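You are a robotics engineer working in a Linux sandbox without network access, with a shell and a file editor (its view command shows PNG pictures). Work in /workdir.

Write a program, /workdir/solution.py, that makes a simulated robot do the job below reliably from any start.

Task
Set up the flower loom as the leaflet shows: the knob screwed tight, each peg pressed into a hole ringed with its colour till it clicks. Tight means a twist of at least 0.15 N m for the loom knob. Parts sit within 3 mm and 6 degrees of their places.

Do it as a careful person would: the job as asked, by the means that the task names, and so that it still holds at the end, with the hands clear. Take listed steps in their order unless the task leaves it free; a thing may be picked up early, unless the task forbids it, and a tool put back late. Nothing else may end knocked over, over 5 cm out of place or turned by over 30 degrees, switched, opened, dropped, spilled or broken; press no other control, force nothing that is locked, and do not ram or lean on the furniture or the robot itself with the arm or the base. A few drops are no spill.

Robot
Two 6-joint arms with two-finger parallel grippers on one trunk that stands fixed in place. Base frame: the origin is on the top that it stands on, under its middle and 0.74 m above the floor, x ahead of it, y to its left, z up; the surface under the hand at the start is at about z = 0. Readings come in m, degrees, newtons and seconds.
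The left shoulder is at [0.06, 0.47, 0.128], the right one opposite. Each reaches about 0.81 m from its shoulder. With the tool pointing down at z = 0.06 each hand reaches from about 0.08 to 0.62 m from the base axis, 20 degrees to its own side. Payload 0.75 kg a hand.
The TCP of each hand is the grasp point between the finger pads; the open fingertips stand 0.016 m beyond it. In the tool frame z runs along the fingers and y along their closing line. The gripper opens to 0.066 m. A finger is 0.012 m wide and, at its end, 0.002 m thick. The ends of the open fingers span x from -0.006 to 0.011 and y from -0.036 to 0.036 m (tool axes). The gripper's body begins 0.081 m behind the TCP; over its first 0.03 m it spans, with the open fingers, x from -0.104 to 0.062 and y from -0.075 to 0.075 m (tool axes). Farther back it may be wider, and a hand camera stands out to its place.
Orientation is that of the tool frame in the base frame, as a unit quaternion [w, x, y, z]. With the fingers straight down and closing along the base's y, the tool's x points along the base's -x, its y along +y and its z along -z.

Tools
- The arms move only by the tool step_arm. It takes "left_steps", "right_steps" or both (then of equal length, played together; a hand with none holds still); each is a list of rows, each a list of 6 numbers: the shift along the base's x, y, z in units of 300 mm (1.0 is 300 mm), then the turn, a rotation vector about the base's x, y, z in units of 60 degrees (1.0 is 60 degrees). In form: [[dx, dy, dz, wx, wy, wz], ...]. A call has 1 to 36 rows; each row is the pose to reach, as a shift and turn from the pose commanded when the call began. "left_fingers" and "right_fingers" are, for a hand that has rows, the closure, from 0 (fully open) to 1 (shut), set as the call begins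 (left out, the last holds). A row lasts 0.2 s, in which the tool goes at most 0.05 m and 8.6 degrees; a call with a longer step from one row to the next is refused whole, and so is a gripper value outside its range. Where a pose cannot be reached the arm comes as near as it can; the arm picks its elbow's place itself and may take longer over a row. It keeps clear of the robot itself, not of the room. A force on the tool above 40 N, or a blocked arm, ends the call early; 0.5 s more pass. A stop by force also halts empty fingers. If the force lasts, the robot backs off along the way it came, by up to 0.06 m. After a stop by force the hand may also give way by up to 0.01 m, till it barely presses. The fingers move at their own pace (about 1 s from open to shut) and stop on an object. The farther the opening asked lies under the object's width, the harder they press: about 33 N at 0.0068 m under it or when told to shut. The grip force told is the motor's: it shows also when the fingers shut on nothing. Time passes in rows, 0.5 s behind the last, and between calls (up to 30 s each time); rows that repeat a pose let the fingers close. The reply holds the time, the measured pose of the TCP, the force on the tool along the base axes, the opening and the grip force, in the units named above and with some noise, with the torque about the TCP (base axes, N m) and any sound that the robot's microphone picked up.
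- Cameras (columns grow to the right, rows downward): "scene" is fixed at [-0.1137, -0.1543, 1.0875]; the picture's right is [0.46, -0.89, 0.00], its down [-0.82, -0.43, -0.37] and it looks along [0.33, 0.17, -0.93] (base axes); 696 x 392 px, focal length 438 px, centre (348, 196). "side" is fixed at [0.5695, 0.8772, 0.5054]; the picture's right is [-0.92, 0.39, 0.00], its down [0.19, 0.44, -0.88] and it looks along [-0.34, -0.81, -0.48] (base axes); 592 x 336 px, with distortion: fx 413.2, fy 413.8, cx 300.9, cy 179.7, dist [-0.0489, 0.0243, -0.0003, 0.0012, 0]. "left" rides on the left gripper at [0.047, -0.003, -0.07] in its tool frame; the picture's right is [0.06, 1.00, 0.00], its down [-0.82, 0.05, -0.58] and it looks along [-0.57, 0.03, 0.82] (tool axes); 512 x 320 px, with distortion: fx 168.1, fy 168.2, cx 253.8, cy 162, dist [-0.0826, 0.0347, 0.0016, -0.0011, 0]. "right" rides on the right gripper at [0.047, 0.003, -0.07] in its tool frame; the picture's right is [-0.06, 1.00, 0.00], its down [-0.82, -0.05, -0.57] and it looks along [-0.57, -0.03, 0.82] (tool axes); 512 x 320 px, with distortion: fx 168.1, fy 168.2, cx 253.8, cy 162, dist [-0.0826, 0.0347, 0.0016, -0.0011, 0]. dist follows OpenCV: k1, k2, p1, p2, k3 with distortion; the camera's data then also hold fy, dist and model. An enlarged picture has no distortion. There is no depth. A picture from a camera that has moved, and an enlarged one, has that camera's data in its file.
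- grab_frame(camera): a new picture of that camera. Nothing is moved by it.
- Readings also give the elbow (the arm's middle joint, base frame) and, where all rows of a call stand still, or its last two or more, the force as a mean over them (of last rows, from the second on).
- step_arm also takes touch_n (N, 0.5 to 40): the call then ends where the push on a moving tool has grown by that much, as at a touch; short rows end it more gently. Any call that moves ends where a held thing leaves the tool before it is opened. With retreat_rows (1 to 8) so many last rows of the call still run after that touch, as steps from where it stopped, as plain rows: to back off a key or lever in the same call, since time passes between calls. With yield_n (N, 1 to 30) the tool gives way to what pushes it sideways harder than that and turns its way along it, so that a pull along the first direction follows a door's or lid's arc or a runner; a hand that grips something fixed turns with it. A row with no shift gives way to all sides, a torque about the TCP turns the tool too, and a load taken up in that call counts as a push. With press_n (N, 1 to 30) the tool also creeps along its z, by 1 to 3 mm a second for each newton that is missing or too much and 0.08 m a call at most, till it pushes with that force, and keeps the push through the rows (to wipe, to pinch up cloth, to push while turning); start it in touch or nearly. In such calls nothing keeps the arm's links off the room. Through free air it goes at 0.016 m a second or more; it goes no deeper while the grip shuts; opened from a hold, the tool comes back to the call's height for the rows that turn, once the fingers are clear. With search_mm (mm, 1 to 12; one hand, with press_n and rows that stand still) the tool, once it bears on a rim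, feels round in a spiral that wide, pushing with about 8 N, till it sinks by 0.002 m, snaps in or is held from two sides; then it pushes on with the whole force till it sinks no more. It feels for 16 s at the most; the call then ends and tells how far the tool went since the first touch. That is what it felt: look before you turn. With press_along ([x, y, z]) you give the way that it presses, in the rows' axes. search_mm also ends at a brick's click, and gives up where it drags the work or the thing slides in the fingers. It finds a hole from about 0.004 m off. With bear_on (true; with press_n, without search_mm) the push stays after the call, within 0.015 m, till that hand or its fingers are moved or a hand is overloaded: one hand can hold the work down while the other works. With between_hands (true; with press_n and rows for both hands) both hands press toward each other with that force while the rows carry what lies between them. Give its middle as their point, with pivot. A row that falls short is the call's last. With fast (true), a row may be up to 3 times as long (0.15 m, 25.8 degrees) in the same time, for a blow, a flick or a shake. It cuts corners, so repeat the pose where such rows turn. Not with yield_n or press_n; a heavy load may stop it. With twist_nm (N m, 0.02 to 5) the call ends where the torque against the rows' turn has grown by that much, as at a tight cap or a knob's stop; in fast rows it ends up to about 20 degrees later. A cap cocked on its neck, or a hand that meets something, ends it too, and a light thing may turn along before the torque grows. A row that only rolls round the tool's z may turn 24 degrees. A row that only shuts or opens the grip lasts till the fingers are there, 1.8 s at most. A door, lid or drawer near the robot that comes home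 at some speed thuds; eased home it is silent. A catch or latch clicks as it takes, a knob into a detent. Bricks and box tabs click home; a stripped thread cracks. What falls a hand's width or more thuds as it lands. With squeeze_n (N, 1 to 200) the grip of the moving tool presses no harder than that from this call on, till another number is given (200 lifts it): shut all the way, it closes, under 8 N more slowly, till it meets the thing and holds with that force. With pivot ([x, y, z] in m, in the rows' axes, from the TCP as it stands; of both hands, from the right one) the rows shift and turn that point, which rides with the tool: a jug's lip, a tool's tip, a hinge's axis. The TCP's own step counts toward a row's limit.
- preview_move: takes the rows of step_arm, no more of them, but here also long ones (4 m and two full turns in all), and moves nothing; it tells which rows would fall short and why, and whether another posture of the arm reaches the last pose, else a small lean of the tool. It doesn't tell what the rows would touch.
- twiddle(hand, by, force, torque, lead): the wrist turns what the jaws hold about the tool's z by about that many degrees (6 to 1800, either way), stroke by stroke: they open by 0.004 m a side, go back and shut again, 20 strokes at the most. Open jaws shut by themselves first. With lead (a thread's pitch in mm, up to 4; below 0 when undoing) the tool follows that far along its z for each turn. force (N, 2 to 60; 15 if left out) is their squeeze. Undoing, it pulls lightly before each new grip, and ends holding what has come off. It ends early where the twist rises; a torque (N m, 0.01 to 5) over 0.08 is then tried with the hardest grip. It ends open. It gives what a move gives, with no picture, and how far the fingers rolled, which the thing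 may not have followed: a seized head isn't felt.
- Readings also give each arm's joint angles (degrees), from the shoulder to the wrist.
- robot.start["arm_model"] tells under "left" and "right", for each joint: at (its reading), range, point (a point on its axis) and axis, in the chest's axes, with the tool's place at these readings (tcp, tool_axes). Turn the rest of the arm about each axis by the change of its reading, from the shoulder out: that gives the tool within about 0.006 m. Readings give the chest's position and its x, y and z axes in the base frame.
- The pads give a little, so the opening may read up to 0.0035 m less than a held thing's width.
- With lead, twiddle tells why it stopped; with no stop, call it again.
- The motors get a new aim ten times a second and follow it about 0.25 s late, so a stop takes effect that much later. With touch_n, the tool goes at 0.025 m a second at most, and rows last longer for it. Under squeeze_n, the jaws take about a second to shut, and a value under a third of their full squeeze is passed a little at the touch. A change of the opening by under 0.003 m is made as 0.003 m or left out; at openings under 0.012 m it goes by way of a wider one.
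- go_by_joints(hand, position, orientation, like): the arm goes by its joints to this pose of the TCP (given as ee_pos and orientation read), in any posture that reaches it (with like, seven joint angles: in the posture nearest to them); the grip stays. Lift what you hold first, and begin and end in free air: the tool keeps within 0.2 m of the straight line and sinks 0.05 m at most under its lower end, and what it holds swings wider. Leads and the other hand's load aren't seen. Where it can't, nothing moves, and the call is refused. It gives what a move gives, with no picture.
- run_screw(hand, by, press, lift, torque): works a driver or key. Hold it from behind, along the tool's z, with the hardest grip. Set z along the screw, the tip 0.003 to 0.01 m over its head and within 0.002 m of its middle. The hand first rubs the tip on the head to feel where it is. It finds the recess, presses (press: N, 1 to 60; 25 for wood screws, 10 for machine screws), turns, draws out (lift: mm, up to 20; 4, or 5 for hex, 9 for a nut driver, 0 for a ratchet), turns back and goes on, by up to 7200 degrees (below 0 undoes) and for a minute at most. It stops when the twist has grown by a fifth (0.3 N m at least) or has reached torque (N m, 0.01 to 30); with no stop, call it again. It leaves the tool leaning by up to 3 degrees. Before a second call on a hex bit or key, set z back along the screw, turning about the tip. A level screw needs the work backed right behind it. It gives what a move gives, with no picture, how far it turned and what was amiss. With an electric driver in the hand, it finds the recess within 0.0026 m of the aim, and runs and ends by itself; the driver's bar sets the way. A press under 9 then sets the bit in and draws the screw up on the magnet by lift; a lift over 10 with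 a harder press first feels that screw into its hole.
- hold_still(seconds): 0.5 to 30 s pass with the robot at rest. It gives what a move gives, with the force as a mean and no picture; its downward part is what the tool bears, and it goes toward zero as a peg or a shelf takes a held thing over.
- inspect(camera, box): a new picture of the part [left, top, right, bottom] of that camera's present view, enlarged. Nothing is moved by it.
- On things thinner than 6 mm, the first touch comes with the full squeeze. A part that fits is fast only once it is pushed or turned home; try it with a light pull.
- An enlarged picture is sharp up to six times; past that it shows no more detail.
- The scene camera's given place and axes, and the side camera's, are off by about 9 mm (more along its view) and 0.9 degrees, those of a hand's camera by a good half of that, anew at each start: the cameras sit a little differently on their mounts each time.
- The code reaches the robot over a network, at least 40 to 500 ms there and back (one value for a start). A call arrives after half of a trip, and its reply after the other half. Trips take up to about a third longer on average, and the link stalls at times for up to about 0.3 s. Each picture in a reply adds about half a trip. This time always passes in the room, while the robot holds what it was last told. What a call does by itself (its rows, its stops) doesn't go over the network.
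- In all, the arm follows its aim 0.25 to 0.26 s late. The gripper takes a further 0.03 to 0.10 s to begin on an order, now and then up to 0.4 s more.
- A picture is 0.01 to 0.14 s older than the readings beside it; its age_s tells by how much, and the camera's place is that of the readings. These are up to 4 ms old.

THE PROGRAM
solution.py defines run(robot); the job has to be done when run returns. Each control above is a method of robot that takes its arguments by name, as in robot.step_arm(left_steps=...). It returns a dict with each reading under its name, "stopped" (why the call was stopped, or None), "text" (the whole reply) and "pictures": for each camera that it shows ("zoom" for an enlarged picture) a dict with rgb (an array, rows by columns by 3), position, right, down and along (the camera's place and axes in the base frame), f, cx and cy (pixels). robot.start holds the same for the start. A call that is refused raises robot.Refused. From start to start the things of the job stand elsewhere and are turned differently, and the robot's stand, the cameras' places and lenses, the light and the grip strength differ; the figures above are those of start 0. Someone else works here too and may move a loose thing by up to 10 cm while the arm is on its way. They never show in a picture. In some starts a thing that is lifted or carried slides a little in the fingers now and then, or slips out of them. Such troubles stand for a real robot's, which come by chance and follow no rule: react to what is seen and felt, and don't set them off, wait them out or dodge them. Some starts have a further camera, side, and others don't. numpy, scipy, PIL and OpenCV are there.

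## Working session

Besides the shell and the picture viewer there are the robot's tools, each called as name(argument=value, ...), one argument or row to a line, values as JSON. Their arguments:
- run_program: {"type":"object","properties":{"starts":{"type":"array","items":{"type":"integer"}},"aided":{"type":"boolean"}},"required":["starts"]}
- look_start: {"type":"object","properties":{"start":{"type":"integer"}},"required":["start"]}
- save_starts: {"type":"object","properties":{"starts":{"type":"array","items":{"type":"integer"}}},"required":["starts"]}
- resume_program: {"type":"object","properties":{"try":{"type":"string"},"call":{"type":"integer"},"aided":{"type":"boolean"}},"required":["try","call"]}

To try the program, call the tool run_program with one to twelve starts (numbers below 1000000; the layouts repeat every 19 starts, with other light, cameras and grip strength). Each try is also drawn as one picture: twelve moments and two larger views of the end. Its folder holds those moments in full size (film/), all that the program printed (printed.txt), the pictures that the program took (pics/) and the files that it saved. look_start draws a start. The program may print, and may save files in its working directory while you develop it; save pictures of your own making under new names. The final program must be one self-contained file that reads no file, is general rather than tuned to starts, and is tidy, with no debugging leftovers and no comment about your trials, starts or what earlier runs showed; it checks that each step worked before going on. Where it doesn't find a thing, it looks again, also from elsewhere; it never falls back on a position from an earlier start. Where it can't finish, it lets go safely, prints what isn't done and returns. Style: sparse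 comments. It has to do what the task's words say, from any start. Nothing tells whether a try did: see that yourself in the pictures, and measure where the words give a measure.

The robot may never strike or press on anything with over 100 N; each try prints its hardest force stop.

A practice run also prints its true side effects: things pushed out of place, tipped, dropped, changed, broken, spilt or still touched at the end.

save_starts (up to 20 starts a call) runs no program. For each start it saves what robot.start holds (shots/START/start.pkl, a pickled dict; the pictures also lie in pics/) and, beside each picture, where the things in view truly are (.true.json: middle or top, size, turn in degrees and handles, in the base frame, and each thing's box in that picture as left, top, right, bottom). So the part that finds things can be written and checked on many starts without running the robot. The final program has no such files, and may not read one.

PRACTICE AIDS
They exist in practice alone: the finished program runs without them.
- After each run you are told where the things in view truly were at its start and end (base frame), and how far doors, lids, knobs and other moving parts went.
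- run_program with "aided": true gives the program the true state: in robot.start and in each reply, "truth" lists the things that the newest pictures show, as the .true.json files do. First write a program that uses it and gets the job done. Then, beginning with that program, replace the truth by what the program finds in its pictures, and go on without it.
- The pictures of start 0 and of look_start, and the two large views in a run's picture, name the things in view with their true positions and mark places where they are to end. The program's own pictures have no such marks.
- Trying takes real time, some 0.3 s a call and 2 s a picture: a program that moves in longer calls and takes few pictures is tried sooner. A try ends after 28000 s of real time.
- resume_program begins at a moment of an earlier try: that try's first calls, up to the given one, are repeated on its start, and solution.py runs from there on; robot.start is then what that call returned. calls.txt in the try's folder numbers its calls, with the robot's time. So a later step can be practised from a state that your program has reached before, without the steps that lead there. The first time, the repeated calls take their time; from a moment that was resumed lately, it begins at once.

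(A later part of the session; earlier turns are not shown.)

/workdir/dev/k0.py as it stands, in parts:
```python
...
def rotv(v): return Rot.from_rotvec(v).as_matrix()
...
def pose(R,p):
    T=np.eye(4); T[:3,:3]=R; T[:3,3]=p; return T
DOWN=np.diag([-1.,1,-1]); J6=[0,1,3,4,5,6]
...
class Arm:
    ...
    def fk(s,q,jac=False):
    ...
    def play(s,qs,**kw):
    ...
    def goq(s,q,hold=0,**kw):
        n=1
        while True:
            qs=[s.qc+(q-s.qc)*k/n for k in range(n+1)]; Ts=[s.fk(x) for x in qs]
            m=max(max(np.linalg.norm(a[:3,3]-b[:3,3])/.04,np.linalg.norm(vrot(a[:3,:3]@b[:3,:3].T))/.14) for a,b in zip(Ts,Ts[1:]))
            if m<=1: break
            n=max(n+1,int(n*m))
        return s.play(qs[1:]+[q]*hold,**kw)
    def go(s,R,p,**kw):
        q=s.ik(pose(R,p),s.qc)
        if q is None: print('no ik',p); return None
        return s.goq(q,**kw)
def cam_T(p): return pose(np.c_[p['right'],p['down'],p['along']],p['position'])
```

View /workdir/v/a.png

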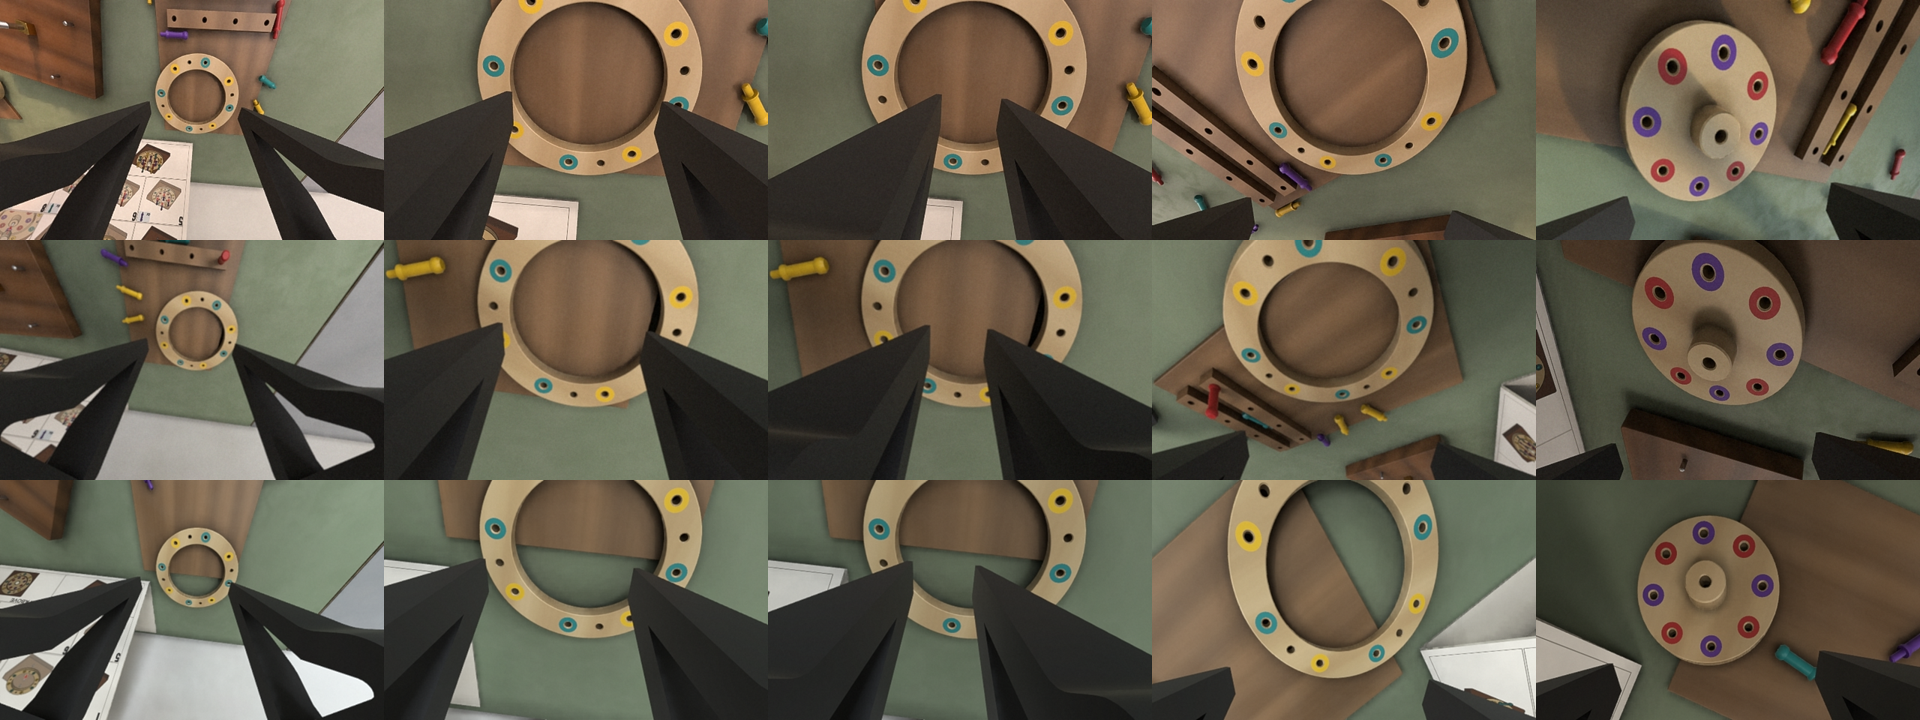

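```bash
cd /workdir; python3 - <<'EOF'
import pickle,numpy as np,cv2
from PIL import Image,ImageDraw
np.set_printoptions(suppress=True,linewidth=150)
def lc(rgb):
    L=np.log(rgb.astype(np.float32)+4); return L[...,0]-L[...,1],L[...,2]-L[...,1]
out=[]
for norm in (0,1):
  N=750
  acc=np.zeros((N,N,3));cnt=np.zeros((N,N))
  for s in range(19):
    st=pickle.load(open(f'shots/{s}/start.pkl','rb'))
    row=[]
    for c in ('left','right','scene'):
        im=st['pictures'][c]['rgb']; 
        if c!='scene': im=im[:150]
        u,v=lc(im); m=(u<-.02)&(v<-.02)&(im[...,1]>40)&(u>-.4)
        u0,v0=np.median(u[m]),np.median(v[m]); row+=[u0,v0,np.median(im[...,1][m])/100]
        if norm: u=u-u0-.15; v=v-v0-.2
        k=im.max(2)>45
        x=np.clip((u[k]*200+280).astype(int),0,N-1); y=np.clip((v[k]*200+450).astype(int),0,N-1)
        np.add.at(cnt,(y,x),1); np.add.at(acc,(y,x),im[k])
    if norm: print(s,np.round(row,2))
  img=acc/np.maximum(cnt,1)[...,None]; img=img/np.maximum(img.max(2,keepdims=True),1)*np.clip(np.log1p(cnt)/5+.25,0,1)[...,None]*255
  I=Image.fromarray(img.astype(np.uint8)); d=ImageDraw.Draw(I)
  for t in np.arange(-2,2.5,.5):
    d.line([(t*200+280,0),(t*200+280,N)],fill=(70,70,70)); d.line([(0,t*200+450),(N,t*200+450)],fill=(70,70,70)); d.text((t*200+282,0),str(t)); d.text((0,t*200+450),str(t))
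  out.append(np.array(I))
Image.fromarray(np.hstack(out)).save('v/a.png')
EOF
```

```text
0 [-0.03 -0.19  1.38 -0.1  -0.17  1.17 -0.04 -0.18  1.16]
1 [-0.03 -0.26  0.89 -0.05 -0.21  0.87 -0.04 -0.23  1.07]
2 [-0.06 -0.19  0.91 -0.04 -0.2   1.   -0.08 -0.2   0.83]
3 [-0.07 -0.17  1.26 -0.09 -0.17  1.2  -0.1  -0.15  1.31]
4 [-0.06 -0.19  1.06 -0.05 -0.22  0.58 -0.06 -0.19  0.86]
5 [-0.07 -0.19  1.23 -0.09 -0.18  1.1  -0.07 -0.2   1.01]
6 [-0.06 -0.18  1.08 -0.02 -0.24  0.94 -0.05 -0.19  0.93]
7 [-0.08 -0.19  0.96 -0.07 -0.23  0.62 -0.13 -0.14  1.04]
8 [-0.09 -0.16  1.08 -0.13 -0.16  0.99 -0.1  -0.14  1.16]
9 [-0.11 -0.17  1.07 -0.06 -0.22  0.82 -0.12 -0.16  1.09]
10 [-0.07 -0.22  0.99 -0.12 -0.19  0.9  -0.1  -0.21  0.96]
11 [-0.05 -0.26  0.99 -0.05 -0.23  0.85 -0.08 -0.22  0.78]
12 [-0.08 -0.2   0.98 -0.06 -0.23  0.82 -0.07 -0.22  1.  ]
13 [-0.13 -0.15  1.14 -0.09 -0.18  0.97 -0.05 -0.21  0.95]
14 [-0.09 -0.14  1.33 -0.1  -0.15  1.14 -0.12 -0.14  1.21]
15 [-0.06 -0.23  1.58 -0.07 -0.25  1.22 -0.07 -0.2   1.45]
16 [-0.06 -0.2   0.95 -0.12 -0.17  0.83 -0.06 -0.21  0.96]
17 [-0.03 -0.24  1.22 -0.05 -0.19  1.04 -0.04 -0.23  1.21]
18 [-0.04 -0.2   0.75 -0.04 -0.19  0.79 -0.04 -0.21  0.91]
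```

View /workdir/v/a.png

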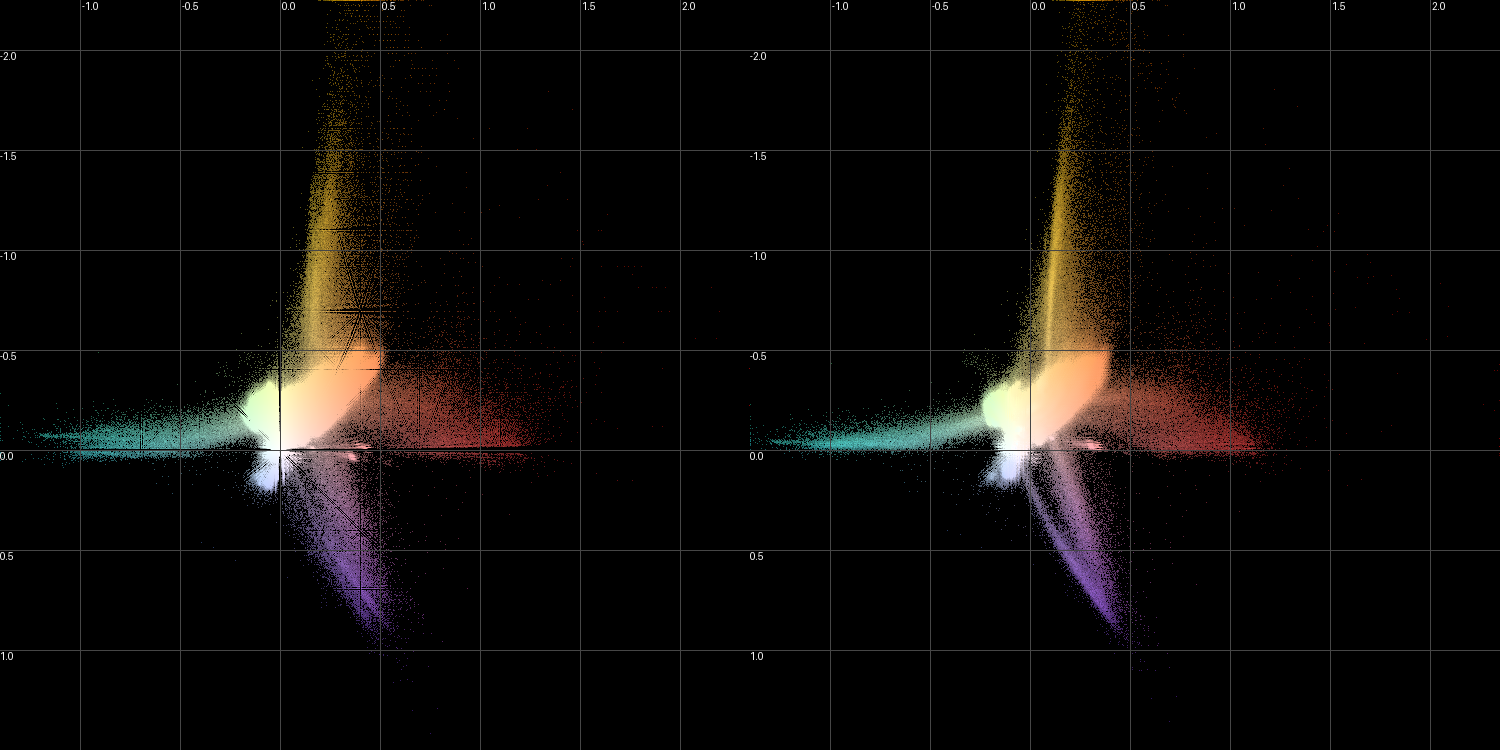

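```bash
cd /workdir; cat > dev/cal1.py <<'EOF'
import sys; sys.path.insert(0,'/workdir/dev')
from k0 import *
import cv2
from scipy.optimize import least_squares
np.set_printoptions(suppress=True,linewidth=170,precision=2)
def score(rgb):
    L=np.log(cv2.GaussianBlur(rgb.astype(np.float32),(0,0),.7)+4); u,v=L[...,0]-L[...,1],L[...,2]-L[...,1]
    return dict(teal=-u/.4,purple=np.minimum(v/.25,(u+.1)/.1),red=(u+.6*v)/.5,yellow=(-v-.7*np.maximum(u,0))/.5)
def blobs(rgb,cols):
    S=score(rgb); out=[]
    for k,c in enumerate(cols):
        m=((S[c]>1)&(rgb.max(2)>35)).astype(np.uint8)
        cs,hi=cv2.findContours(m,cv2.RETR_CCOMP,cv2.CHAIN_APPROX_NONE)
        for i,ct in enumerate(cs):
            if hi[0,i,3]>=0 or hi[0,i,2]<0 or len(ct)<20: continue
            e=cv2.fitEllipse(ct); a=cv2.contourArea(ct)
            if ct.min()<1 or ct[:,0,0].max()>510 or ct[:,0,1].max()>318: continue
            if abs(a/(np.pi*e[1][0]*e[1][1]/4)-1)>.03 or e[1][0]/e[1][1]<.45: continue
            out.append((k,*e[0],e[1][1]))
    return np.array(out)
def load(s,h,run='004'):
    D=pickle.load(open(f'/workdir/runs/{run}_start{s}/cal.pkl','rb')); a=Arm(None,h,D['start'])
    t=[t for t in D['start']['truth'] if t['name']==('loom ring' if h=='left' else 'loom disc')][0]
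    r0=.073 if h=='left' else .042
    V=[]
    for d in D['data']:
        if d['kind']!='view' or d['h']!=h: continue
        p=d['pic']; b=blobs(p['rgb'],('teal','yellow') if h=='left' else ('purple','red'))
        if len(b)<6: continue
        n=np.c_[(b[:,1]-p['cx'])/p['f'],(b[:,2]-p['cy'])/p['f'],np.ones(len(b))]
        C=cam_T(p); ray=n@C[:3,:3].T; W=C[:3,3]+ray*((.02-C[2,3])/ray[:,2])[:,None]
        sol=np.linalg.lstsq(np.c_[2*W[:,:2],np.ones(len(W))],(W[:,:2]**2).sum(1),rcond=None)[0]
        ang=np.arctan2(W[:,1]-sol[1],W[:,0]-sol[0])-np.radians(t['yaw'])
        V.append(dict(n=n[:,:2],ang=ang,col=b[:,0],q=d['q'],f=p['f'],X=np.linalg.inv(d['T'])@C,C=C,dia=b[:,3]/p['f']))
    ph=np.angle(np.sum([np.exp(4j*(v['ang']-v['col']*np.pi/4)).sum() for v in V]))/4
    for v in V: v['k']=np.round((v['ang']-ph)/(np.pi/4))
    return a,t,r0,ph,V
def sagt(a,q):
    T,J,P,A=a.fk(q,True)
    coms=[None,(P[1]+P[2])/2,(P[2]+P[3])/2,(P[3]+P[4])/2,P[4]+(T[:3,3]-P[4])*.25,T[:3,3]-T[:3,2]*.11-T[:3,0]*.015]; ms=[0,.8,.5,.4,.1,.55]
    return np.array([sum(np.cross(coms[j]-P[i],[0,0,-9.8*ms[j]])@A[i] for j in range(max(i,1),6)) for i in range(6)])
if __name__=='__main__':
  for s in (0,4,9):
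    for h in ('left','right'):
        a,t,r0,ph,V=load(s,h)
        X0=V[0]['X']; tau=[sagt(a,v['q']) for v in V]
        for mode in (0,1,2):
            def res(x):
                out=[]
                X=X0@pose(rotv(x[6:9]),x[9:12])
                for v,tq in zip(V,tau):
                    dq=x[:6]+(mode>0)*x[18:24]*tq+(mode>1)*x[24:30]*np.tanh(tq/.05)
                    C=a.fk(v['q']+dq)@X; an=np.radians(t['yaw'])+ph+x[14]+v['k']*np.pi/4
                    P=np.c_[(r0+x[15])*np.cos(an),(r0+x[15])*np.sin(an),0*an]@rotv([x[16],x[17],0]).T+[t['centre'][0]+x[12],t['centre'][1]+x[13],.02]
                    c=(P-C[:3,3])@C[:3,:3]; out.append(((c[:,:2]/c[:,2:]-v['n'])*c[:,2:]*1e3).ravel())
                pr=np.r_[[.05]*6,[.01]*3,[.005]*3,.0005,.0005,.01,.01,[.001 if t['tilt']==0 else .1]*2,[.05]*6,[.02]*6]
                return np.r_[np.concatenate(out),.3*x/pr]
            r=least_squares(res,np.zeros(30),loss='soft_l1'); x=r.x
            print(s,h,len(V),'mode',mode,'rms %.2f'%np.sqrt(np.mean(r.fun[:-30]**2)),'dq',np.degrees(x[:6]),'X',np.degrees(x[6:9]),x[9:12]*1e3,'r %.1f ph %.1f'%((r0+x[15])*1e3,np.degrees(ph+x[14])))
            if mode: print('      sag',np.degrees(x[18:24]),np.degrees(x[24:]))
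EOF
python3 dev/cal1.py
```

```text
0 left 25 mode 0 rms 0.26 dq [-2.19 -0.4   0.12  4.7   1.01 -2.59] X [-0.29  0.27  0.38] [-4.59 -5.23  6.99] r 75.3 ph 0.8
0 left 25 mode 1 rms 0.23 dq [-2.17 -0.08  1.47  4.7   0.99 -2.67] X [-0.22  0.28  0.39] [-4.65 -4.28  5.85] r 75.3 ph 0.7
      sag [ 0.   -0.01 -0.4  -0.41 -0.07  0.68] [0. 0. 0. 0. 0. 0.]
0 left 25 mode 2 rms 0.22 dq [-2.17  0.02  1.53  4.71  1.   -2.67] X [-0.22  0.29  0.4 ] [-4.69 -4.26  5.74] r 75.3 ph 0.7
      sag [-0.   -0.03 -0.51 -0.51 -0.17  0.2 ] [-0.    0.    0.24  0.01  0.03  0.04]
0 right 26 mode 0 rms 0.19 dq [ 0.31 -0.13  0.51 -1.46  1.74  1.14] X [-0.26  0.23  0.24] [-1.42 -1.07  8.06] r 42.8 ph 22.6
0 right 26 mode 1 rms 0.18 dq [ 0.27 -0.01  0.64 -1.47  1.76  1.09] X [-0.27  0.24  0.24] [-1.46 -1.52  8.74] r 42.7 ph 22.6
      sag [ 0.   -0.03 -0.07  0.1   0.15 -0.12] [0. 0. 0. 0. 0. 0.]
0 right 26 mode 2 rms 0.17 dq [ 0.26 -0.02  0.55 -1.46  1.76  1.08] X [-0.25  0.21  0.22] [-1.31 -1.42  8.71] r 42.8 ph 22.6
      sag [ 0.   -0.03 -0.06 -0.03  0.    1.19] [ 0.   -0.    0.09  0.03  0.03 -0.08]
4 left 21 mode 0 rms 0.27 dq [-1.92 -0.2  -0.1   4.43  0.49  2.48] X [-0.27  0.36  0.15] [-1.29 -1.86  1.7 ] r 75.6 ph 0.9
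4 left 21 mode 1 rms 0.24 dq [-1.92 -0.23  0.44  4.45  0.44  2.31] X [-0.23  0.35  0.15] [-1.23 -0.64 -0.02] r 75.8 ph 0.7
      sag [ 0.    0.03 -0.11 -0.08 -0.15 -0.12] [0. 0. 0. 0. 0. 0.]
4 left 21 mode 2 rms 0.24 dq [-1.92 -0.21  0.28  4.45  0.44  2.3 ] X [-0.23  0.35  0.15] [-1.27 -0.55 -0.18] r 75.9 ph 0.7
      sag [-0.    0.04 -0.07 -0.03 -0.19 -0.29] [-0.   -0.03  0.05 -0.01  0.    0.01]
4 right 26 mode 0 rms 0.15 dq [-0.65 -0.02 -0.38  2.52 -0.12  1.3 ] X [0.32 0.12 0.11] [ 3.28 -2.2   7.72] r 42.8 ph 22.4
4 right 26 mode 1 rms 0.15 dq [-0.65  0.04 -0.31  2.52 -0.1   1.35] X [0.32 0.12 0.11] [ 3.28 -2.24  7.72] r 42.9 ph 22.4
      sag [ 0.   -0.01 -0.04  0.05  0.05  1.05] [0. 0. 0. 0. 0. 0.]
4 right 26 mode 2 rms 0.15 dq [-0.65 -0.01 -0.24  2.52 -0.11  1.37] X [0.32 0.12 0.11] [ 3.28 -2.29  7.83] r 42.9 ph 22.3
      sag [-0.   -0.01 -0.04  0.07  0.18  0.41] [ 0.   -0.   -0.04  0.01 -0.02  0.04]
9 left 25 mode 0 rms 0.23 dq [-1.54  0.34 -0.67  4.15 -0.46 -0.26] X [-0.52 -0.17 -0.17] [ 4.48 -1.26  6.2 ] r 74.8 ph 0.4
9 left 25 mode 1 rms 0.22 dq [-1.53  0.13 -0.95  4.15 -0.44 -0.29] X [-0.55 -0.18 -0.17] [ 4.5  -1.37  6.18] r 74.9 ph 0.4
      sag [0.   0.01 0.1  0.31 0.08 0.14] [0. 0. 0. 0. 0. 0.]
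9 left 25 mode 2 rms 0.22 dq [-1.53  0.04 -0.93  4.15 -0.47 -0.32] X [-0.56 -0.19 -0.17] [ 4.52 -1.49  6.26] r 74.9 ph 0.3
      sag [-0.    0.02  0.15  0.31  0.29 -0.32] [-0.    0.01 -0.15  0.   -0.04  0.01]
9 right 26 mode 0 rms 0.18 dq [-0.31  0.01 -0.03  0.42  0.94 -1.28] X [-0.29  0.19  0.05] [1.88 3.49 9.5 ] r 43.0 ph 21.7
9 right 26 mode 1 rms 0.16 dq [-0.34  0.29  0.39  0.42  0.96 -1.43] X [-0.27  0.18  0.03] [2.   3.76 9.02] r 43.1 ph 21.9
      sag [ 0.   -0.02 -0.18 -0.3   0.18 -0.26] [0. 0. 0. 0. 0. 0.]
9 right 26 mode 2 rms 0.15 dq [-0.34  0.27  0.41  0.42  0.97 -1.47] X [-0.27  0.17  0.02] [2.03 3.74 9.  ] r 43.1 ph 21.9
      sag [-0.   -0.02 -0.21 -0.36  0.07 -0.41] [0.   0.04 0.07 0.02 0.02 0.02]
```

```bash
cd /workdir; cat > dev/geo1.py <<'EOF'
from cal1 import *
from PIL import Image
ims=[]
for f,cols,r0 in(('039_zoom',('teal','yellow'),75.),('003_zoom',('purple','red'),42.5)):
    rgb=np.array(Image.open(f'/workdir/runs/003_start0/pics/{f}.png').convert('RGB'))
    b=blobs(rgb,cols); c=b[:,1:3].mean(0); an=np.arctan2(b[:,2]-c[1],b[:,1]-c[0]); o=np.argsort(an); b=b[o]
    k=[0]
    for i in range(1,len(b)): k.append(k[-1]+(1 if b[i,0]!=b[i-1,0] else 2))
    k=np.array(k); P=np.c_[np.cos(k*np.pi/4),np.sin(k*np.pi/4)]*r0
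    H,_=cv2.findHomography(P,b[:,1:3]); print(np.abs(cv2.perspectiveTransform(P[None],H)[0]-b[:,1:3]).max())
    A=np.radians(np.arange(0,360,1.)); r=np.arange(0,100,.1)
    G=np.stack([r[None]*np.cos(A)[:,None],r[None]*np.sin(A)[:,None]],-1)
    m=cv2.perspectiveTransform(G.astype(np.float32),H)
    im=cv2.remap(rgb,m[...,0],m[...,1],cv2.INTER_LINEAR)
    for x in range(0,1000,50): im[:8 if x%100 else 20,x]=255
    ims.append(im)
    g=im.astype(float).sum(2)
    for row in ((100,110,200,250,290) if r0>50 else (20,160,200,250,290)):
        d=np.abs(np.gradient(cv2.GaussianBlur(im[row-2:row+3].astype(float).mean(0),(1,5),0),axis=0)).sum(1)
        pk=[i for i in range(5,995) if d[i]==d[i-5:i+6].max() and d[i]>6]; print(row,np.array(pk)/10)
    for row in (45,90,135,180):
        d=np.abs(np.gradient(im[row].astype(float),axis=0)).sum(1)
        pk=[i for i in range(5,995) if d[i]==d[i-5:i+6].max() and d[i]>6]; print('m',row,np.array(pk)/10)
Image.fromarray(np.vstack(ims)).save('/workdir/v/a.png')
D=pickle.load(open('/workdir/runs/004_start4/cal.pkl','rb'))
for l in D['log']['left'][-23:-12]: print(np.degrees(l[1]-l[0]),np.degrees(l[2]-l[0]),l[3])
EOF
cd dev; python3 geo1.py
cat > ../solution.py <<'EOF'
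import sys,os; sys.path.insert(0,'/workdir/dev')
from k0 import *
np.set_printoptions(suppress=True,linewidth=170,precision=2,sign=' ',floatmode='fixed')
def run(robot):
    f=open('log.txt','w')
    s=robot.start; A={h:Arm(robot,h,s) for h in('left','right')}
    A['right'].go(DOWN,[.3,-.4,.2]); a=A['left']
    def show(tag):
        F=a.fk(a.qc); print(tag,np.degrees(a.qr-a.qc),(a.T[:3,3]-F[:3,3])*1e3,np.array(a.r['left_ft_force']),file=f)
    a.go(DOWN,[.3,0,.12]); show('go')
    for i in range(4): a.goq(a.qc); show('hold')
    for j in (1,2,4):
        for st in [1]*6+[-1]*8:
            a.goq(a.qc+np.eye(6)[j]*np.radians(.3*st),hold=1); show(f'j{j} {st:2d}')
    rng=np.random.default_rng(0)
    for amp,n in((1.5,8),(1.5,14)):
      for i in range(6):
        q=a.qc+np.radians(rng.uniform(-1,1,6))
        w=np.radians([.3,1,.5,.5,.5,.5])*amp
        a.play([q+w*(-1)**(k//2)*(1-k//2*2/n) for k in range(n)]+[q]); show(f'dith {n}')
    f.close()
EOF
```

```text
0.17193531391973238
100 [62.  87.6]
110 [61.8 87.6]
200 [62.  87.6]
250 [53.8 61.7 71.4 72.  76.8 78.2 87.6]
290 [54.3 61.7 63.1 87.4]
m 45 [61.9 66.2 71.6 75.  75.9 76.  77.8 78.8 83.4 87.7]
m 90 [58.3 61.9 66.3 70.6 70.9 71.7 71.9 77.6 78.5 83.2 87.5 87.6]
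m 135 [60.3 60.4 62.1 66.2 71.7 71.8 77.7 78.9 83.6 87.6 87.7]
m 180 [62.3 66.3 66.5 70.5 71.6 77.7 77.8 79.  79.4 83.5 87.7]
89.95311335165081
20 [ 9.9 19.9 26.9 27.5 28.1 29.2 29.9 30.8 31.6 33.  40.1 49.9 59.9 69.9 80.1 89.9 90.1]
160 [94.8]
200 []
250 []
290 []
m 45 [14.3 14.4 15.  19.2 19.9 21.2 22.2 23.3]
m 90 [12.3 13.5 15.  16.4 17.3 18.2 19.  19.6 20.4 21.7 22.5 23.3 23.9]
m 135 [22.4 29.7 31.6 32.7 37.  37.6 38.9 40.  40.8 41.9 43.4 44.9]
m 180 []
[ 0.22 -0.18  0.82 -0.05 -0.53 -0.24] [ 0.16 -0.28  0.97 -0.04 -0.62 -0.3 ] [-7.3, 15.8, -5.7]
[-0.02 -0.25  0.62 -0.35 -0.71 -0.12] [-0.04 -0.28  0.57 -0.34 -0.72 -0.1 ] [-4.7, 10.4, -3.0]
[ 0.14 -0.18  0.39 -0.7  -0.38 -0.18] [ 0.16 -0.18  0.37 -0.64 -0.42 -0.2 ] [-6.3, 13.3, -3.1]
[-0.05 -0.27  0.03 -0.38 -0.33  0.03] [-0.04 -0.38  0.17 -0.44 -0.42  0.1 ] [0.1, 1.6, 1.0]
[-0.05 -0.47  0.21 -0.41 -0.5  -0.06] [-0.04 -0.48  0.27 -0.44 -0.52  0.  ] [1.1, -1.0, 1.6]
[-0.04 -0.73  1.05 -0.49 -0.91 -0.15] [-0.04 -0.68  0.97 -0.44 -0.82 -0.2 ] [2.6, -4.7, 3.6]
[-0.04 -0.57  0.86 -0.5  -0.31 -0.23] [-0.04 -0.58  0.87 -0.44 -0.22 -0.3 ] [-6.7, 15.1, -3.4]
[ 0.09 -0.47  0.5  -0.7  -0.35  0.26] [ 0.06 -0.48  0.57 -0.74 -0.42  0.2 ] [-5.7, 12.9, -3.4]
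[ 0.27 -0.17  0.34 -0.42 -0.04  0.21] [ 0.26 -0.18  0.47 -0.44 -0.12  0.1 ] [0.2, 0.0, 1.7]
[ 0.26  0.04  0.54 -0.19  0.1   0.29] [ 0.26  0.02  0.67 -0.14 -0.02  0.2 ] [-6.6, 11.7, -4.0]
[ 0.35  0.17  0.67 -0.21  0.14  0.46] [ 0.36  0.22  0.67 -0.24  0.18  0.4 ] [-5.2, 9.4, -3.1]
```

run_program(
  starts=[0],
)

```text
start 0: the program ran to its end; ended at 83 s after 60 calls; force stops 0; side effects: none; picture: runs/005_start0/film.png
truly, at the start (base frame, m): loom base middle [0.306, 0.009, 0.035], turned -107.0 degrees; loom ring middle [0.418, 0.292, 0.013], turned 171.0 degrees; loom disc middle [0.4, -0.213, 0.021], turned -15.0 degrees; loom knob middle [0.462, -0.316, 0.016], turned 44.0 degrees; loom peg middle [0.174, -0.169, 0.006], turned 8.0 degrees; loom peg middle [0.428, 0.431, 0.01], turned -56.0 degrees; loom peg middle [0.13, 0.282, 0.006], turned -138.0 degrees; loom peg middle [0.377, -0.304, 0.012], turned -106.0 degrees; loom peg middle [0.375, 0.434, 0.009], turned 58.0 degrees; loom peg middle [0.261, -0.24, 0.012], turned -6.0 degrees; loom peg middle [0.347, -0.419, 0.006], turned 77.0 degrees; loom peg middle [0.242, 0.208, 0.006], turned -2.0 degrees; loom peg middle [0.139, 0.202, 0.006], turned 10.0 degrees; loom peg middle [0.31, -0.303, 0.012], turned -13.0 degrees; loom peg middle [0.305, 0.246, 0.012], turned -180.0 degrees; loom peg middle [0.091, -0.227, 0.006], turned 129.0 degrees
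truly, at the end (base frame, m): loom base middle [0.306, 0.009, 0.035], turned -107.0 degrees; loom ring middle [0.418, 0.292, 0.013], turned 171.0 degrees; loom disc middle [0.4, -0.213, 0.021], turned -15.0 degrees; loom knob middle [0.462, -0.316, 0.016], turned 44.0 degrees; loom peg middle [0.174, -0.169, 0.006], turned 8.0 degrees; loom peg middle [0.428, 0.431, 0.01], turned -56.0 degrees; loom peg middle [0.13, 0.282, 0.006], turned -138.0 degrees; loom peg middle [0.377, -0.304, 0.012], turned -106.0 degrees; loom peg middle [0.375, 0.434, 0.009], turned 58.0 degrees; loom peg middle [0.261, -0.24, 0.012], turned -6.0 degrees; loom peg middle [0.347, -0.419, 0.006], turned 77.0 degrees; loom peg middle [0.242, 0.208, 0.006], turned -2.0 degrees; loom peg middle [0.139, 0.202, 0.006], turned 10.0 degrees; loom peg middle [0.31, -0.303, 0.012], turned -13.0 degrees; loom peg middle [0.305, 0.246, 0.012], turned -180.0 degrees; loom peg middle [0.091, -0.227, 0.006], turned 129.0 degrees
```

```bash
cd /workdir; cat runs/005_start0/log.txt
```

```text
go [-0.13 -1.17  2.04 -0.04 -0.49 -0.18] [-0.90  5.50  0.20] [-6.00 14.00 -2.00]
hold [-0.13 -1.07  1.84 -0.04 -0.59 -0.18] [-0.60  4.90 -0.30] [-7.20 13.10 -1.90]
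hold [-0.13 -0.97  1.84 -0.04 -0.59 -0.18] [-0.50  4.80 -0.20] [-6.10 12.00 -0.80]
hold [-0.13 -0.97  1.74 -0.04 -0.59 -0.18] [-0.50  4.60 -0.20] [-5.90 11.10 -0.90]
hold [-0.13 -0.97  1.74 -0.04 -0.59 -0.18] [-0.40  4.50 -0.20] [-4.90  9.70 -1.20]
j1  1 [-0.13 -0.67  1.44 -0.04 -0.59 -0.18] [ 0.02  3.56 -0.64] [-7.30 12.80 -2.10]
j1  1 [-0.13 -0.87  1.44 -0.04 -0.59 -0.18] [ 0.05  3.30  0.93] [-2.60  5.60  0.40]
j1  1 [-0.13 -0.87  1.34 -0.04 -0.59 -0.18] [ 0.09  3.33  0.69] [-4.30  8.50 -1.30]
j1  1 [-0.13 -0.87  1.34 -0.04 -0.69 -0.08] [ 0.13  2.75  0.65] [-4.10  8.20 -1.00]
j1  1 [-0.13 -0.87  1.34 -0.04 -0.69 -0.08] [ 0.18  2.95  0.61] [-5.80 10.70 -1.30]
j1  1 [-0.13 -0.87  1.34 -0.04 -0.69 -0.08] [-0.07  3.04  0.77] [-5.40 11.00 -2.10]
j1 -1 [-0.13 -0.57  1.34 -0.04 -0.69 -0.08] [-0.12  3.25 -1.99] [-3.50  6.80 -0.50]
j1 -1 [-0.13 -0.27  1.34 -0.04 -0.59 -0.08] [-0.27  3.25 -4.75] [-0.80  2.20 -1.10]
j1 -1 [-0.13  0.03  0.94 -0.04 -0.19 -0.08] [-0.21  3.13 -5.61] [-4.90  7.70 -3.20]
j1 -1 [-0.13  0.33  0.94 -0.04 -0.39 -0.08] [-0.05  2.70 -8.17] [ 1.40 -1.90 -1.70]
j1 -1 [-0.13  0.63  1.24 -0.04 -0.59 -0.08] [ -0.38   3.06 -11.74] [  8.40 -19.20   1.30]
j1 -1 [-0.03  0.83  1.24 -0.04 -0.39 -0.08] [ -0.70   3.60 -14.00] [ 1.20 -0.60 -5.30]
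j1 -1 [-0.03  0.83  1.14 -0.14 -0.39 -0.08] [ -0.52   3.33 -13.46] [  5.80 -11.70  -1.00]
j1 -1 [-0.03  0.73  1.24 -0.14 -0.59 -0.08] [ -0.12   2.65 -13.23] [ 5.10 -9.80 -1.60]
j2  1 [-0.03  0.73  0.84 -0.14 -0.49 -0.08] [  0.17   2.07 -11.35] [-0.10 -1.30 -3.30]
j2  1 [-0.03  0.73  0.94 -0.14 -0.59 -0.08] [  0.48   1.89 -11.58] [  7.60 -15.10   0.60]
j2  1 [-0.03  0.63  1.44 -0.14 -0.99 -0.08] [ -0.12   2.30 -13.61] [ 4.10 -8.10 -2.40]
j2  1 [-0.03  0.63  1.14 -0.14 -0.99 -0.08] [  0.29   1.40 -11.95] [  8.00 -14.70   0.30]
j2  1 [-0.03  0.63  0.94 -0.04 -0.79 -0.08] [ 0.51  1.49 -9.99] [  7.60 -11.00  -0.20]
j2  1 [-0.03  0.53  0.94 -0.04 -0.79 -0.08] [  0.33   1.48 -10.05] [  6.20 -13.30   1.80]
j2 -1 [-0.03  0.53  1.24 -0.04 -0.79 -0.08] [ -0.29   2.49 -11.39] [ 2.60 -6.00 -2.00]
j2 -1 [-0.03  0.53  1.54 -0.14 -0.79 -0.08] [ -0.81   3.50 -12.75] [ 4.10 -7.00 -1.10]
j2 -1 [-0.03  0.53  1.74 -0.14 -0.69 -0.08] [ -1.12   4.30 -13.51] [-0.60  2.30 -4.80]
j2 -1 [-0.03  0.53  1.34 -0.14 -0.49 -0.08] [ -0.72   3.49 -11.38] [ 0.80 -2.00 -1.90]
j2 -1 [-0.03  0.43  1.14 -0.14 -0.49 -0.08] [ -0.43   2.87 -10.75] [-1.50  2.30 -3.20]
j2 -1 [-0.03  0.43  1.34 -0.14 -0.49 -0.08] [ -0.72   3.35 -11.43] [-1.60  3.90 -2.90]
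j2 -1 [-0.03  0.43  1.24 -0.14 -0.49 -0.08] [ -0.42   3.02 -10.71] [-2.30  5.40 -3.20]
j2 -1 [-0.03  0.43  1.34 -0.14 -0.59 -0.08] [ -0.41   3.08 -11.10] [-1.90  4.60 -3.70]
j4  1 [-0.03  0.43  1.24 -0.14 -0.89 -0.08] [  0.06   2.05 -10.78] [-1.70  4.70 -3.90]
j4  1 [-0.03  0.43  1.14 -0.14 -0.49 -0.08] [ -0.46   2.82 -10.07] [-2.30  5.50 -4.80]
j4  1 [-0.03  0.43  1.14 -0.14 -0.79 -0.08] [ 0.02  1.79 -9.76] [-2.00  3.50 -3.50]
j4  1 [-0.03  0.43  1.14 -0.14 -0.69 -0.08] [-0.01  1.76 -9.56] [-0.70  0.40 -2.60]
j4  1 [-0.03  0.43  1.04 -0.14 -0.69 -0.08] [-0.03  1.82 -9.26] [-0.30  2.40 -2.80]
j4  1 [-0.03  0.43  1.04 -0.14 -0.79 -0.08] [ 0.14  1.29 -9.07] [ 1.50 -1.50 -1.80]
j4 -1 [-0.03  0.33  1.14 -0.14 -0.59 -0.08] [-0.23  2.02 -8.96] [  5.80 -11.00   2.70]
j4 -1 [-0.03  0.33  1.04 -0.14 -0.29 -0.08] [-0.71  2.96 -8.86] [-1.60  2.10 -3.30]
j4 -1 [-0.03  0.33  1.14 -0.14 -0.59 -0.08] [-0.58  2.39 -9.36] [ 6.20 -8.00  1.20]
j4 -1 [-0.03  0.33  0.94 -0.14 -0.29 -0.08] [-0.56  2.42 -7.77] [ 0.00 -3.00  0.90]
j4 -1 [-0.03  0.33  1.04 -0.14 -0.79 -0.08] [ 0.06  1.35 -8.28] [  6.10 -12.50   2.50]
j4 -1 [-0.03  0.33  0.94 -0.14 -0.49 -0.08] [-0.41  2.18 -8.10] [-4.00  8.00 -4.40]
j4 -1 [-0.03  0.33  0.94 -0.14 -0.19 -0.08] [-0.79  3.11 -7.92] [ 1.60 -1.60 -0.70]
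j4 -1 [-0.03  0.33  0.94 -0.14 -0.49 -0.08] [-0.26  1.94 -7.75] [ 1.80 -4.60  0.80]
dith 8 [ 0.20  0.39  0.56 -0.17 -0.31 -0.01] [-1.26  0.48 -6.21] [-4.90  8.90 -5.60]
dith 8 [ 0.18  0.23  1.08 -0.44 -0.45  0.09] [-0.88  1.85 -7.58] [-3.10  7.20 -3.10]
dith 8 [-0.03 -0.04  0.52 -0.19 -0.47  0.00] [ 1.08  1.05 -2.60] [ 2.00 -4.70  1.70]
dith 8 [ 0.27 -0.59  1.96 -0.34 -1.11  0.11] [-2.35  2.35 -4.87] [-0.70  2.20 -0.50]
dith 8 [-0.06 -0.35  2.06 -0.10 -1.08 -0.29] [-0.66  3.81 -7.83] [-3.50  7.60 -4.50]
dith 8 [ 0.26 -0.43  1.89 -0.24 -1.14  0.19] [-3.14  1.61 -6.43] [ 4.70 -7.80  2.20]
dith 14 [ 0.19 -0.41  1.63 -0.16 -0.88  0.04] [-1.74  2.11 -4.92] [-1.30  3.00  0.30]
dith 14 [-0.20  0.01  0.84 -0.04 -0.53 -0.00] [ 1.44  1.87 -5.03] [ 0.20 -0.60  1.40]
dith 14 [-0.07 -0.35  1.37 -0.12 -0.59  0.18] [-0.24  2.98 -4.06] [-0.60  1.70  0.80]
dith 14 [-0.14  0.15  0.67 -0.11 -0.45 -0.02] [ 1.18  1.49 -5.44] [ 3.70 -7.40  2.10]
dith 14 [ 0.05  0.05  0.89 -0.17 -0.64  0.13] [-0.60  0.78 -5.04] [ 4.50 -8.30  3.60]
dith 14 [-0.05  0.37  1.06 -0.28 -0.40  0.18] [ 0.40  2.56 -9.11] [ 4.00 -6.20  0.00]
```

View /workdir/v/a.png

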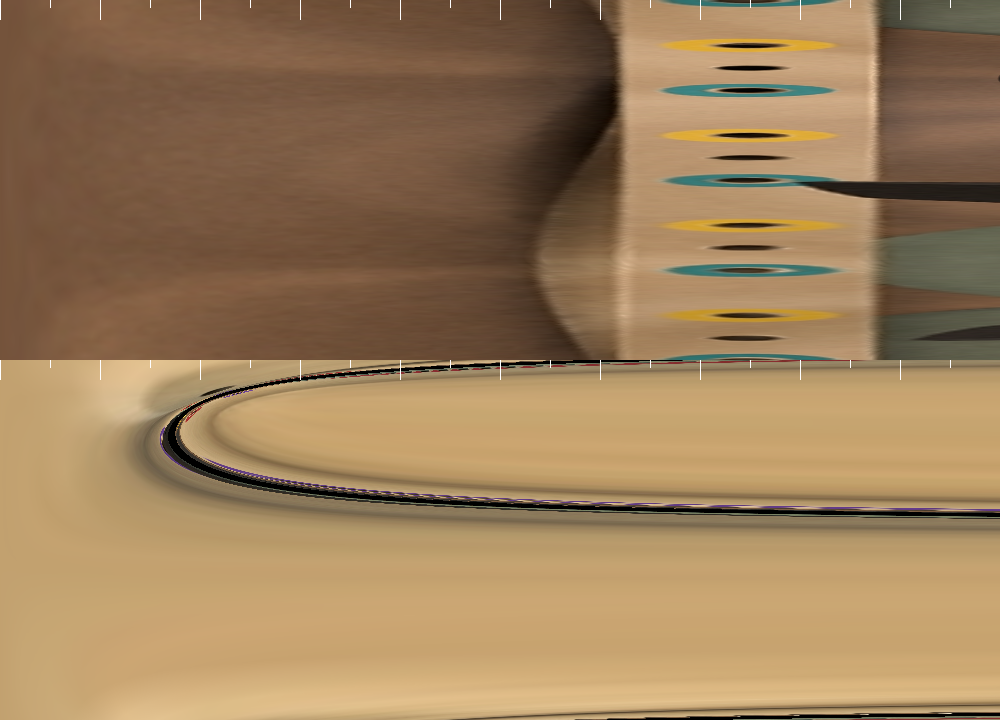

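```bash
cd /workdir/dev; cat > fr1.py <<'EOF'
from cal1 import *
for s in (0,4,9):
    D=pickle.load(open(f'/workdir/runs/004_start{s}/cal.pkl','rb')); a=Arm(None,'left',D['start'])
    L=D['log']['left'][-23:]
    tau=np.array([a.fk(l[1],True)[1].T@np.r_[l[3],l[4]] for l in L]); e=np.degrees([l[2]-l[0] for l in L])
    if s==4:
        for t,x in zip(tau,e): print(t,x)
    print([np.polyfit(e[3:,j],tau[3:,j],1) for j in range(6)])
EOF
python3 fr1.py
```

```text
[array([0.69, 0.02]), array([0.93, 0.01]), array([ 2.18, -2.39]), array([0.63, 0.19]), array([1.19, 0.19]), array([ 0.04, -0.  ])]
[-0.3   2.37  4.62  0.01  3.18 -0.03] [ 0.16 -0.28  0.97 -0.04 -0.62 -0.3 ]
[-0.27  1.04  2.67 -0.21  1.94  0.  ] [-0.04 -0.28  0.57 -0.34 -0.72 -0.1 ]
[-0.15  1.08  3.35 -0.01  2.62 -0.01] [ 0.16 -0.18  0.37 -0.64 -0.42 -0.2 ]
[-0.42 -0.77 -0.26 -0.23  0.05 -0.  ] [-0.04 -0.38  0.17 -0.44 -0.42  0.1 ]
[-0.26 -1.08 -0.99 -0.16 -0.53 -0.03] [-0.04 -0.48  0.27 -0.44 -0.52  0.  ]
[-0.17 -1.64 -1.9  -0.14 -0.85  0.02] [-0.04 -0.68  0.97 -0.44 -0.82 -0.2 ]
[-0.21  1.31  3.84 -0.2   2.89 -0.01] [-0.04 -0.58  0.87 -0.44 -0.22 -0.3 ]
[-0.15  1.39  3.41 -0.19  2.44  0.  ] [ 0.06 -0.48  0.57 -0.74 -0.42  0.2 ]
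[-0.08 -0.61 -0.23 -0.01  0.28 -0.  ] [ 0.26 -0.18  0.47 -0.44 -0.12  0.1 ]
[0.44 1.99 3.73 0.16 2.59 0.06] [ 0.26  0.02  0.67 -0.14 -0.02  0.2 ]
[0.32 1.83 3.25 0.21 2.38 0.01] [ 0.36  0.22  0.67 -0.24  0.18  0.4 ]
[ 0.26 -1.08 -3.    0.2  -2.21  0.01] [ 0.36  0.32  0.77 -0.34 -0.42  0.5 ]
[ 0.13  1.87  2.72  0.13  1.51 -0.01] [ 0.36  0.62  0.47 -0.14 -0.02  0.6 ]
[ 0.49 -0.07 -1.95  0.26 -1.94  0.02] [ 0.26  0.72  0.77 -0.24 -0.42  0.4 ]
[ 0.11  0.61 -2.19  0.14 -2.46 -0.02] [ 0.36  0.92  0.97 -0.24 -0.32  0.6 ]
[ 0.31  0.88 -0.69  0.21 -1.16 -0.01] [ 0.36  1.12  0.47 -0.44  0.08  0.2 ]
[ 0.08  0.62 -1.53  0.11 -1.75  0.03] [ 0.26  1.32  0.57 -0.24  0.08  0.2 ]
[-0.11  1.7   0.45 -0.16 -0.68 -0.01] [ 0.06  1.02  0.37 -0.44 -0.12 -0.1 ]
[ 0.02  0.07 -3.28 -0.09 -3.31 -0.  ] [ 0.16  0.72  1.07 -0.64 -0.82 -0.1 ]
[ 0.14  0.95  0.18 -0.09 -0.55 -0.02] [ 0.06  0.52  0.77 -0.54 -0.62  0.2 ]
[-0.25 -0.81 -3.63 -0.2  -3.19 -0.02] [ 0.06  0.32  0.77 -0.34 -0.82  0.1 ]
[-0.47 -0.37 -2.11 -0.27 -2.08  0.  ] [ 0.06  0.12  0.87 -0.44 -0.92 -0.1 ]
[ 0.23 -1.41 -3.05  0.03 -2.39 -0.02] [ 0.16 -0.08  0.97 -0.64 -0.82 -0.1 ]
[array([ 1.36, -0.21]), array([0.7 , 0.09]), array([-3.42,  1.95]), array([0.63, 0.23]), array([3.21, 0.65]), array([ 0.01, -0.  ])]
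[array([-0.09, -0.01]), array([1.07, 0.04]), array([ 0.66, -0.72]), array([0.52, 0.1 ]), array([2.25, 1.01]), array([ 0.05, -0.  ])]
```

```bash
cd /workdir; cat > solution.py <<'EOF'
import sys,os; sys.path.insert(0,'/workdir/dev')
from k0 import *
np.set_printoptions(suppress=True,linewidth=170,precision=1,sign=' ',floatmode='fixed')
def run(robot):
    f=open('log.txt','w')
    s=robot.start; A={h:Arm(robot,h,s) for h in('left','right')}
    A['right'].go(DOWN,[.3,-.4,.2]); a=A['left']
    a.go(DOWN,[.3,0,.12],hold=8); p0=a.T[:3,3].copy(); q0=a.qr.copy()
    rad=np.array([.24,-.47,0]); rad/=np.linalg.norm(rad); tan=np.cross([0,0,1],rad); B=np.array([rad,tan,[0,0,1]])
    def step(d,w,tag):
        row=[float(x) for x in np.r_[np.array(d)@B/300,np.array(w)@B/60]]
        r=robot.step_arm(left_steps=[row,row])
        print(tag,B@(np.array(r['left_ee_pos'])-p0)*1e3,np.array(r['left_joint angles'])[J6]-np.degrees(q0),file=f)
    for st in [1]*12+[-1]*12: step([st*.5,0,0],[0,0,0],'rad%2d'%st)
    for st in [1]*8+[-1]*8: step([0,st*.7,0],[0,0,0],'tan%2d'%st)
    for st in [1]*8: step([0,0,0],[0,st*.2,0],'rot%2d'%st)
    for st in [-1]*10: step([0,0,st*2],[0,0,0],'z%2d'%st)
    print(robot.preview_move(left_steps=[[0,0,0,0,0,0],[0,0,-2,0,0,0]]),file=f)
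    f.close()
EOF
```

```text
(no output)
```

run_program(
  starts=[0],
)

```text
start 0: the program ran to its end; ended at 62 s after 61 calls; force stops 0; side effects: none; picture: runs/006_start0/film.png
truly, at the start (base frame, m): loom base middle [0.306, 0.009, 0.035], turned -107.0 degrees; loom ring middle [0.418, 0.292, 0.013], turned 171.0 degrees; loom disc middle [0.4, -0.213, 0.021], turned -15.0 degrees; loom knob middle [0.462, -0.316, 0.016], turned 44.0 degrees; loom peg middle [0.174, -0.169, 0.006], turned 8.0 degrees; loom peg middle [0.428, 0.431, 0.01], turned -56.0 degrees; loom peg middle [0.13, 0.282, 0.006], turned -138.0 degrees; loom peg middle [0.377, -0.304, 0.012], turned -106.0 degrees; loom peg middle [0.375, 0.434, 0.009], turned 58.0 degrees; loom peg middle [0.261, -0.24, 0.012], turned -6.0 degrees; loom peg middle [0.347, -0.419, 0.006], turned 77.0 degrees; loom peg middle [0.242, 0.208, 0.006], turned -2.0 degrees; loom peg middle [0.139, 0.202, 0.006], turned 10.0 degrees; loom peg middle [0.31, -0.303, 0.012], turned -13.0 degrees; loom peg middle [0.305, 0.246, 0.012], turned -180.0 degrees; loom peg middle [0.091, -0.227, 0.006], turned 129.0 degrees
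truly, at the end (base frame, m): loom base middle [0.306, 0.009, 0.035], turned -107.0 degrees; loom ring middle [0.418, 0.292, 0.013], turned 171.0 degrees; loom disc middle [0.4, -0.213, 0.021], turned -15.0 degrees; loom knob middle [0.462, -0.316, 0.016], turned 44.0 degrees; loom peg middle [0.174, -0.169, 0.006], turned 8.0 degrees; loom peg middle [0.428, 0.431, 0.01], turned -56.0 degrees; loom peg middle [0.13, 0.282, 0.006], turned -138.0 degrees; loom peg middle [0.377, -0.304, 0.012], turned -106.0 degrees; loom peg middle [0.375, 0.434, 0.009], turned 58.0 degrees; loom peg middle [0.261, -0.24, 0.012], turned -6.0 degrees; loom peg middle [0.347, -0.419, 0.006], turned 77.0 degrees; loom peg middle [0.242, 0.208, 0.006], turned -2.0 degrees; loom peg middle [0.139, 0.202, 0.006], turned 10.0 degrees; loom peg middle [0.31, -0.303, 0.012], turned -13.0 degrees; loom peg middle [0.305, 0.246, 0.012], turned -180.0 degrees; loom peg middle [0.091, -0.227, 0.006], turned 129.0 degrees
```

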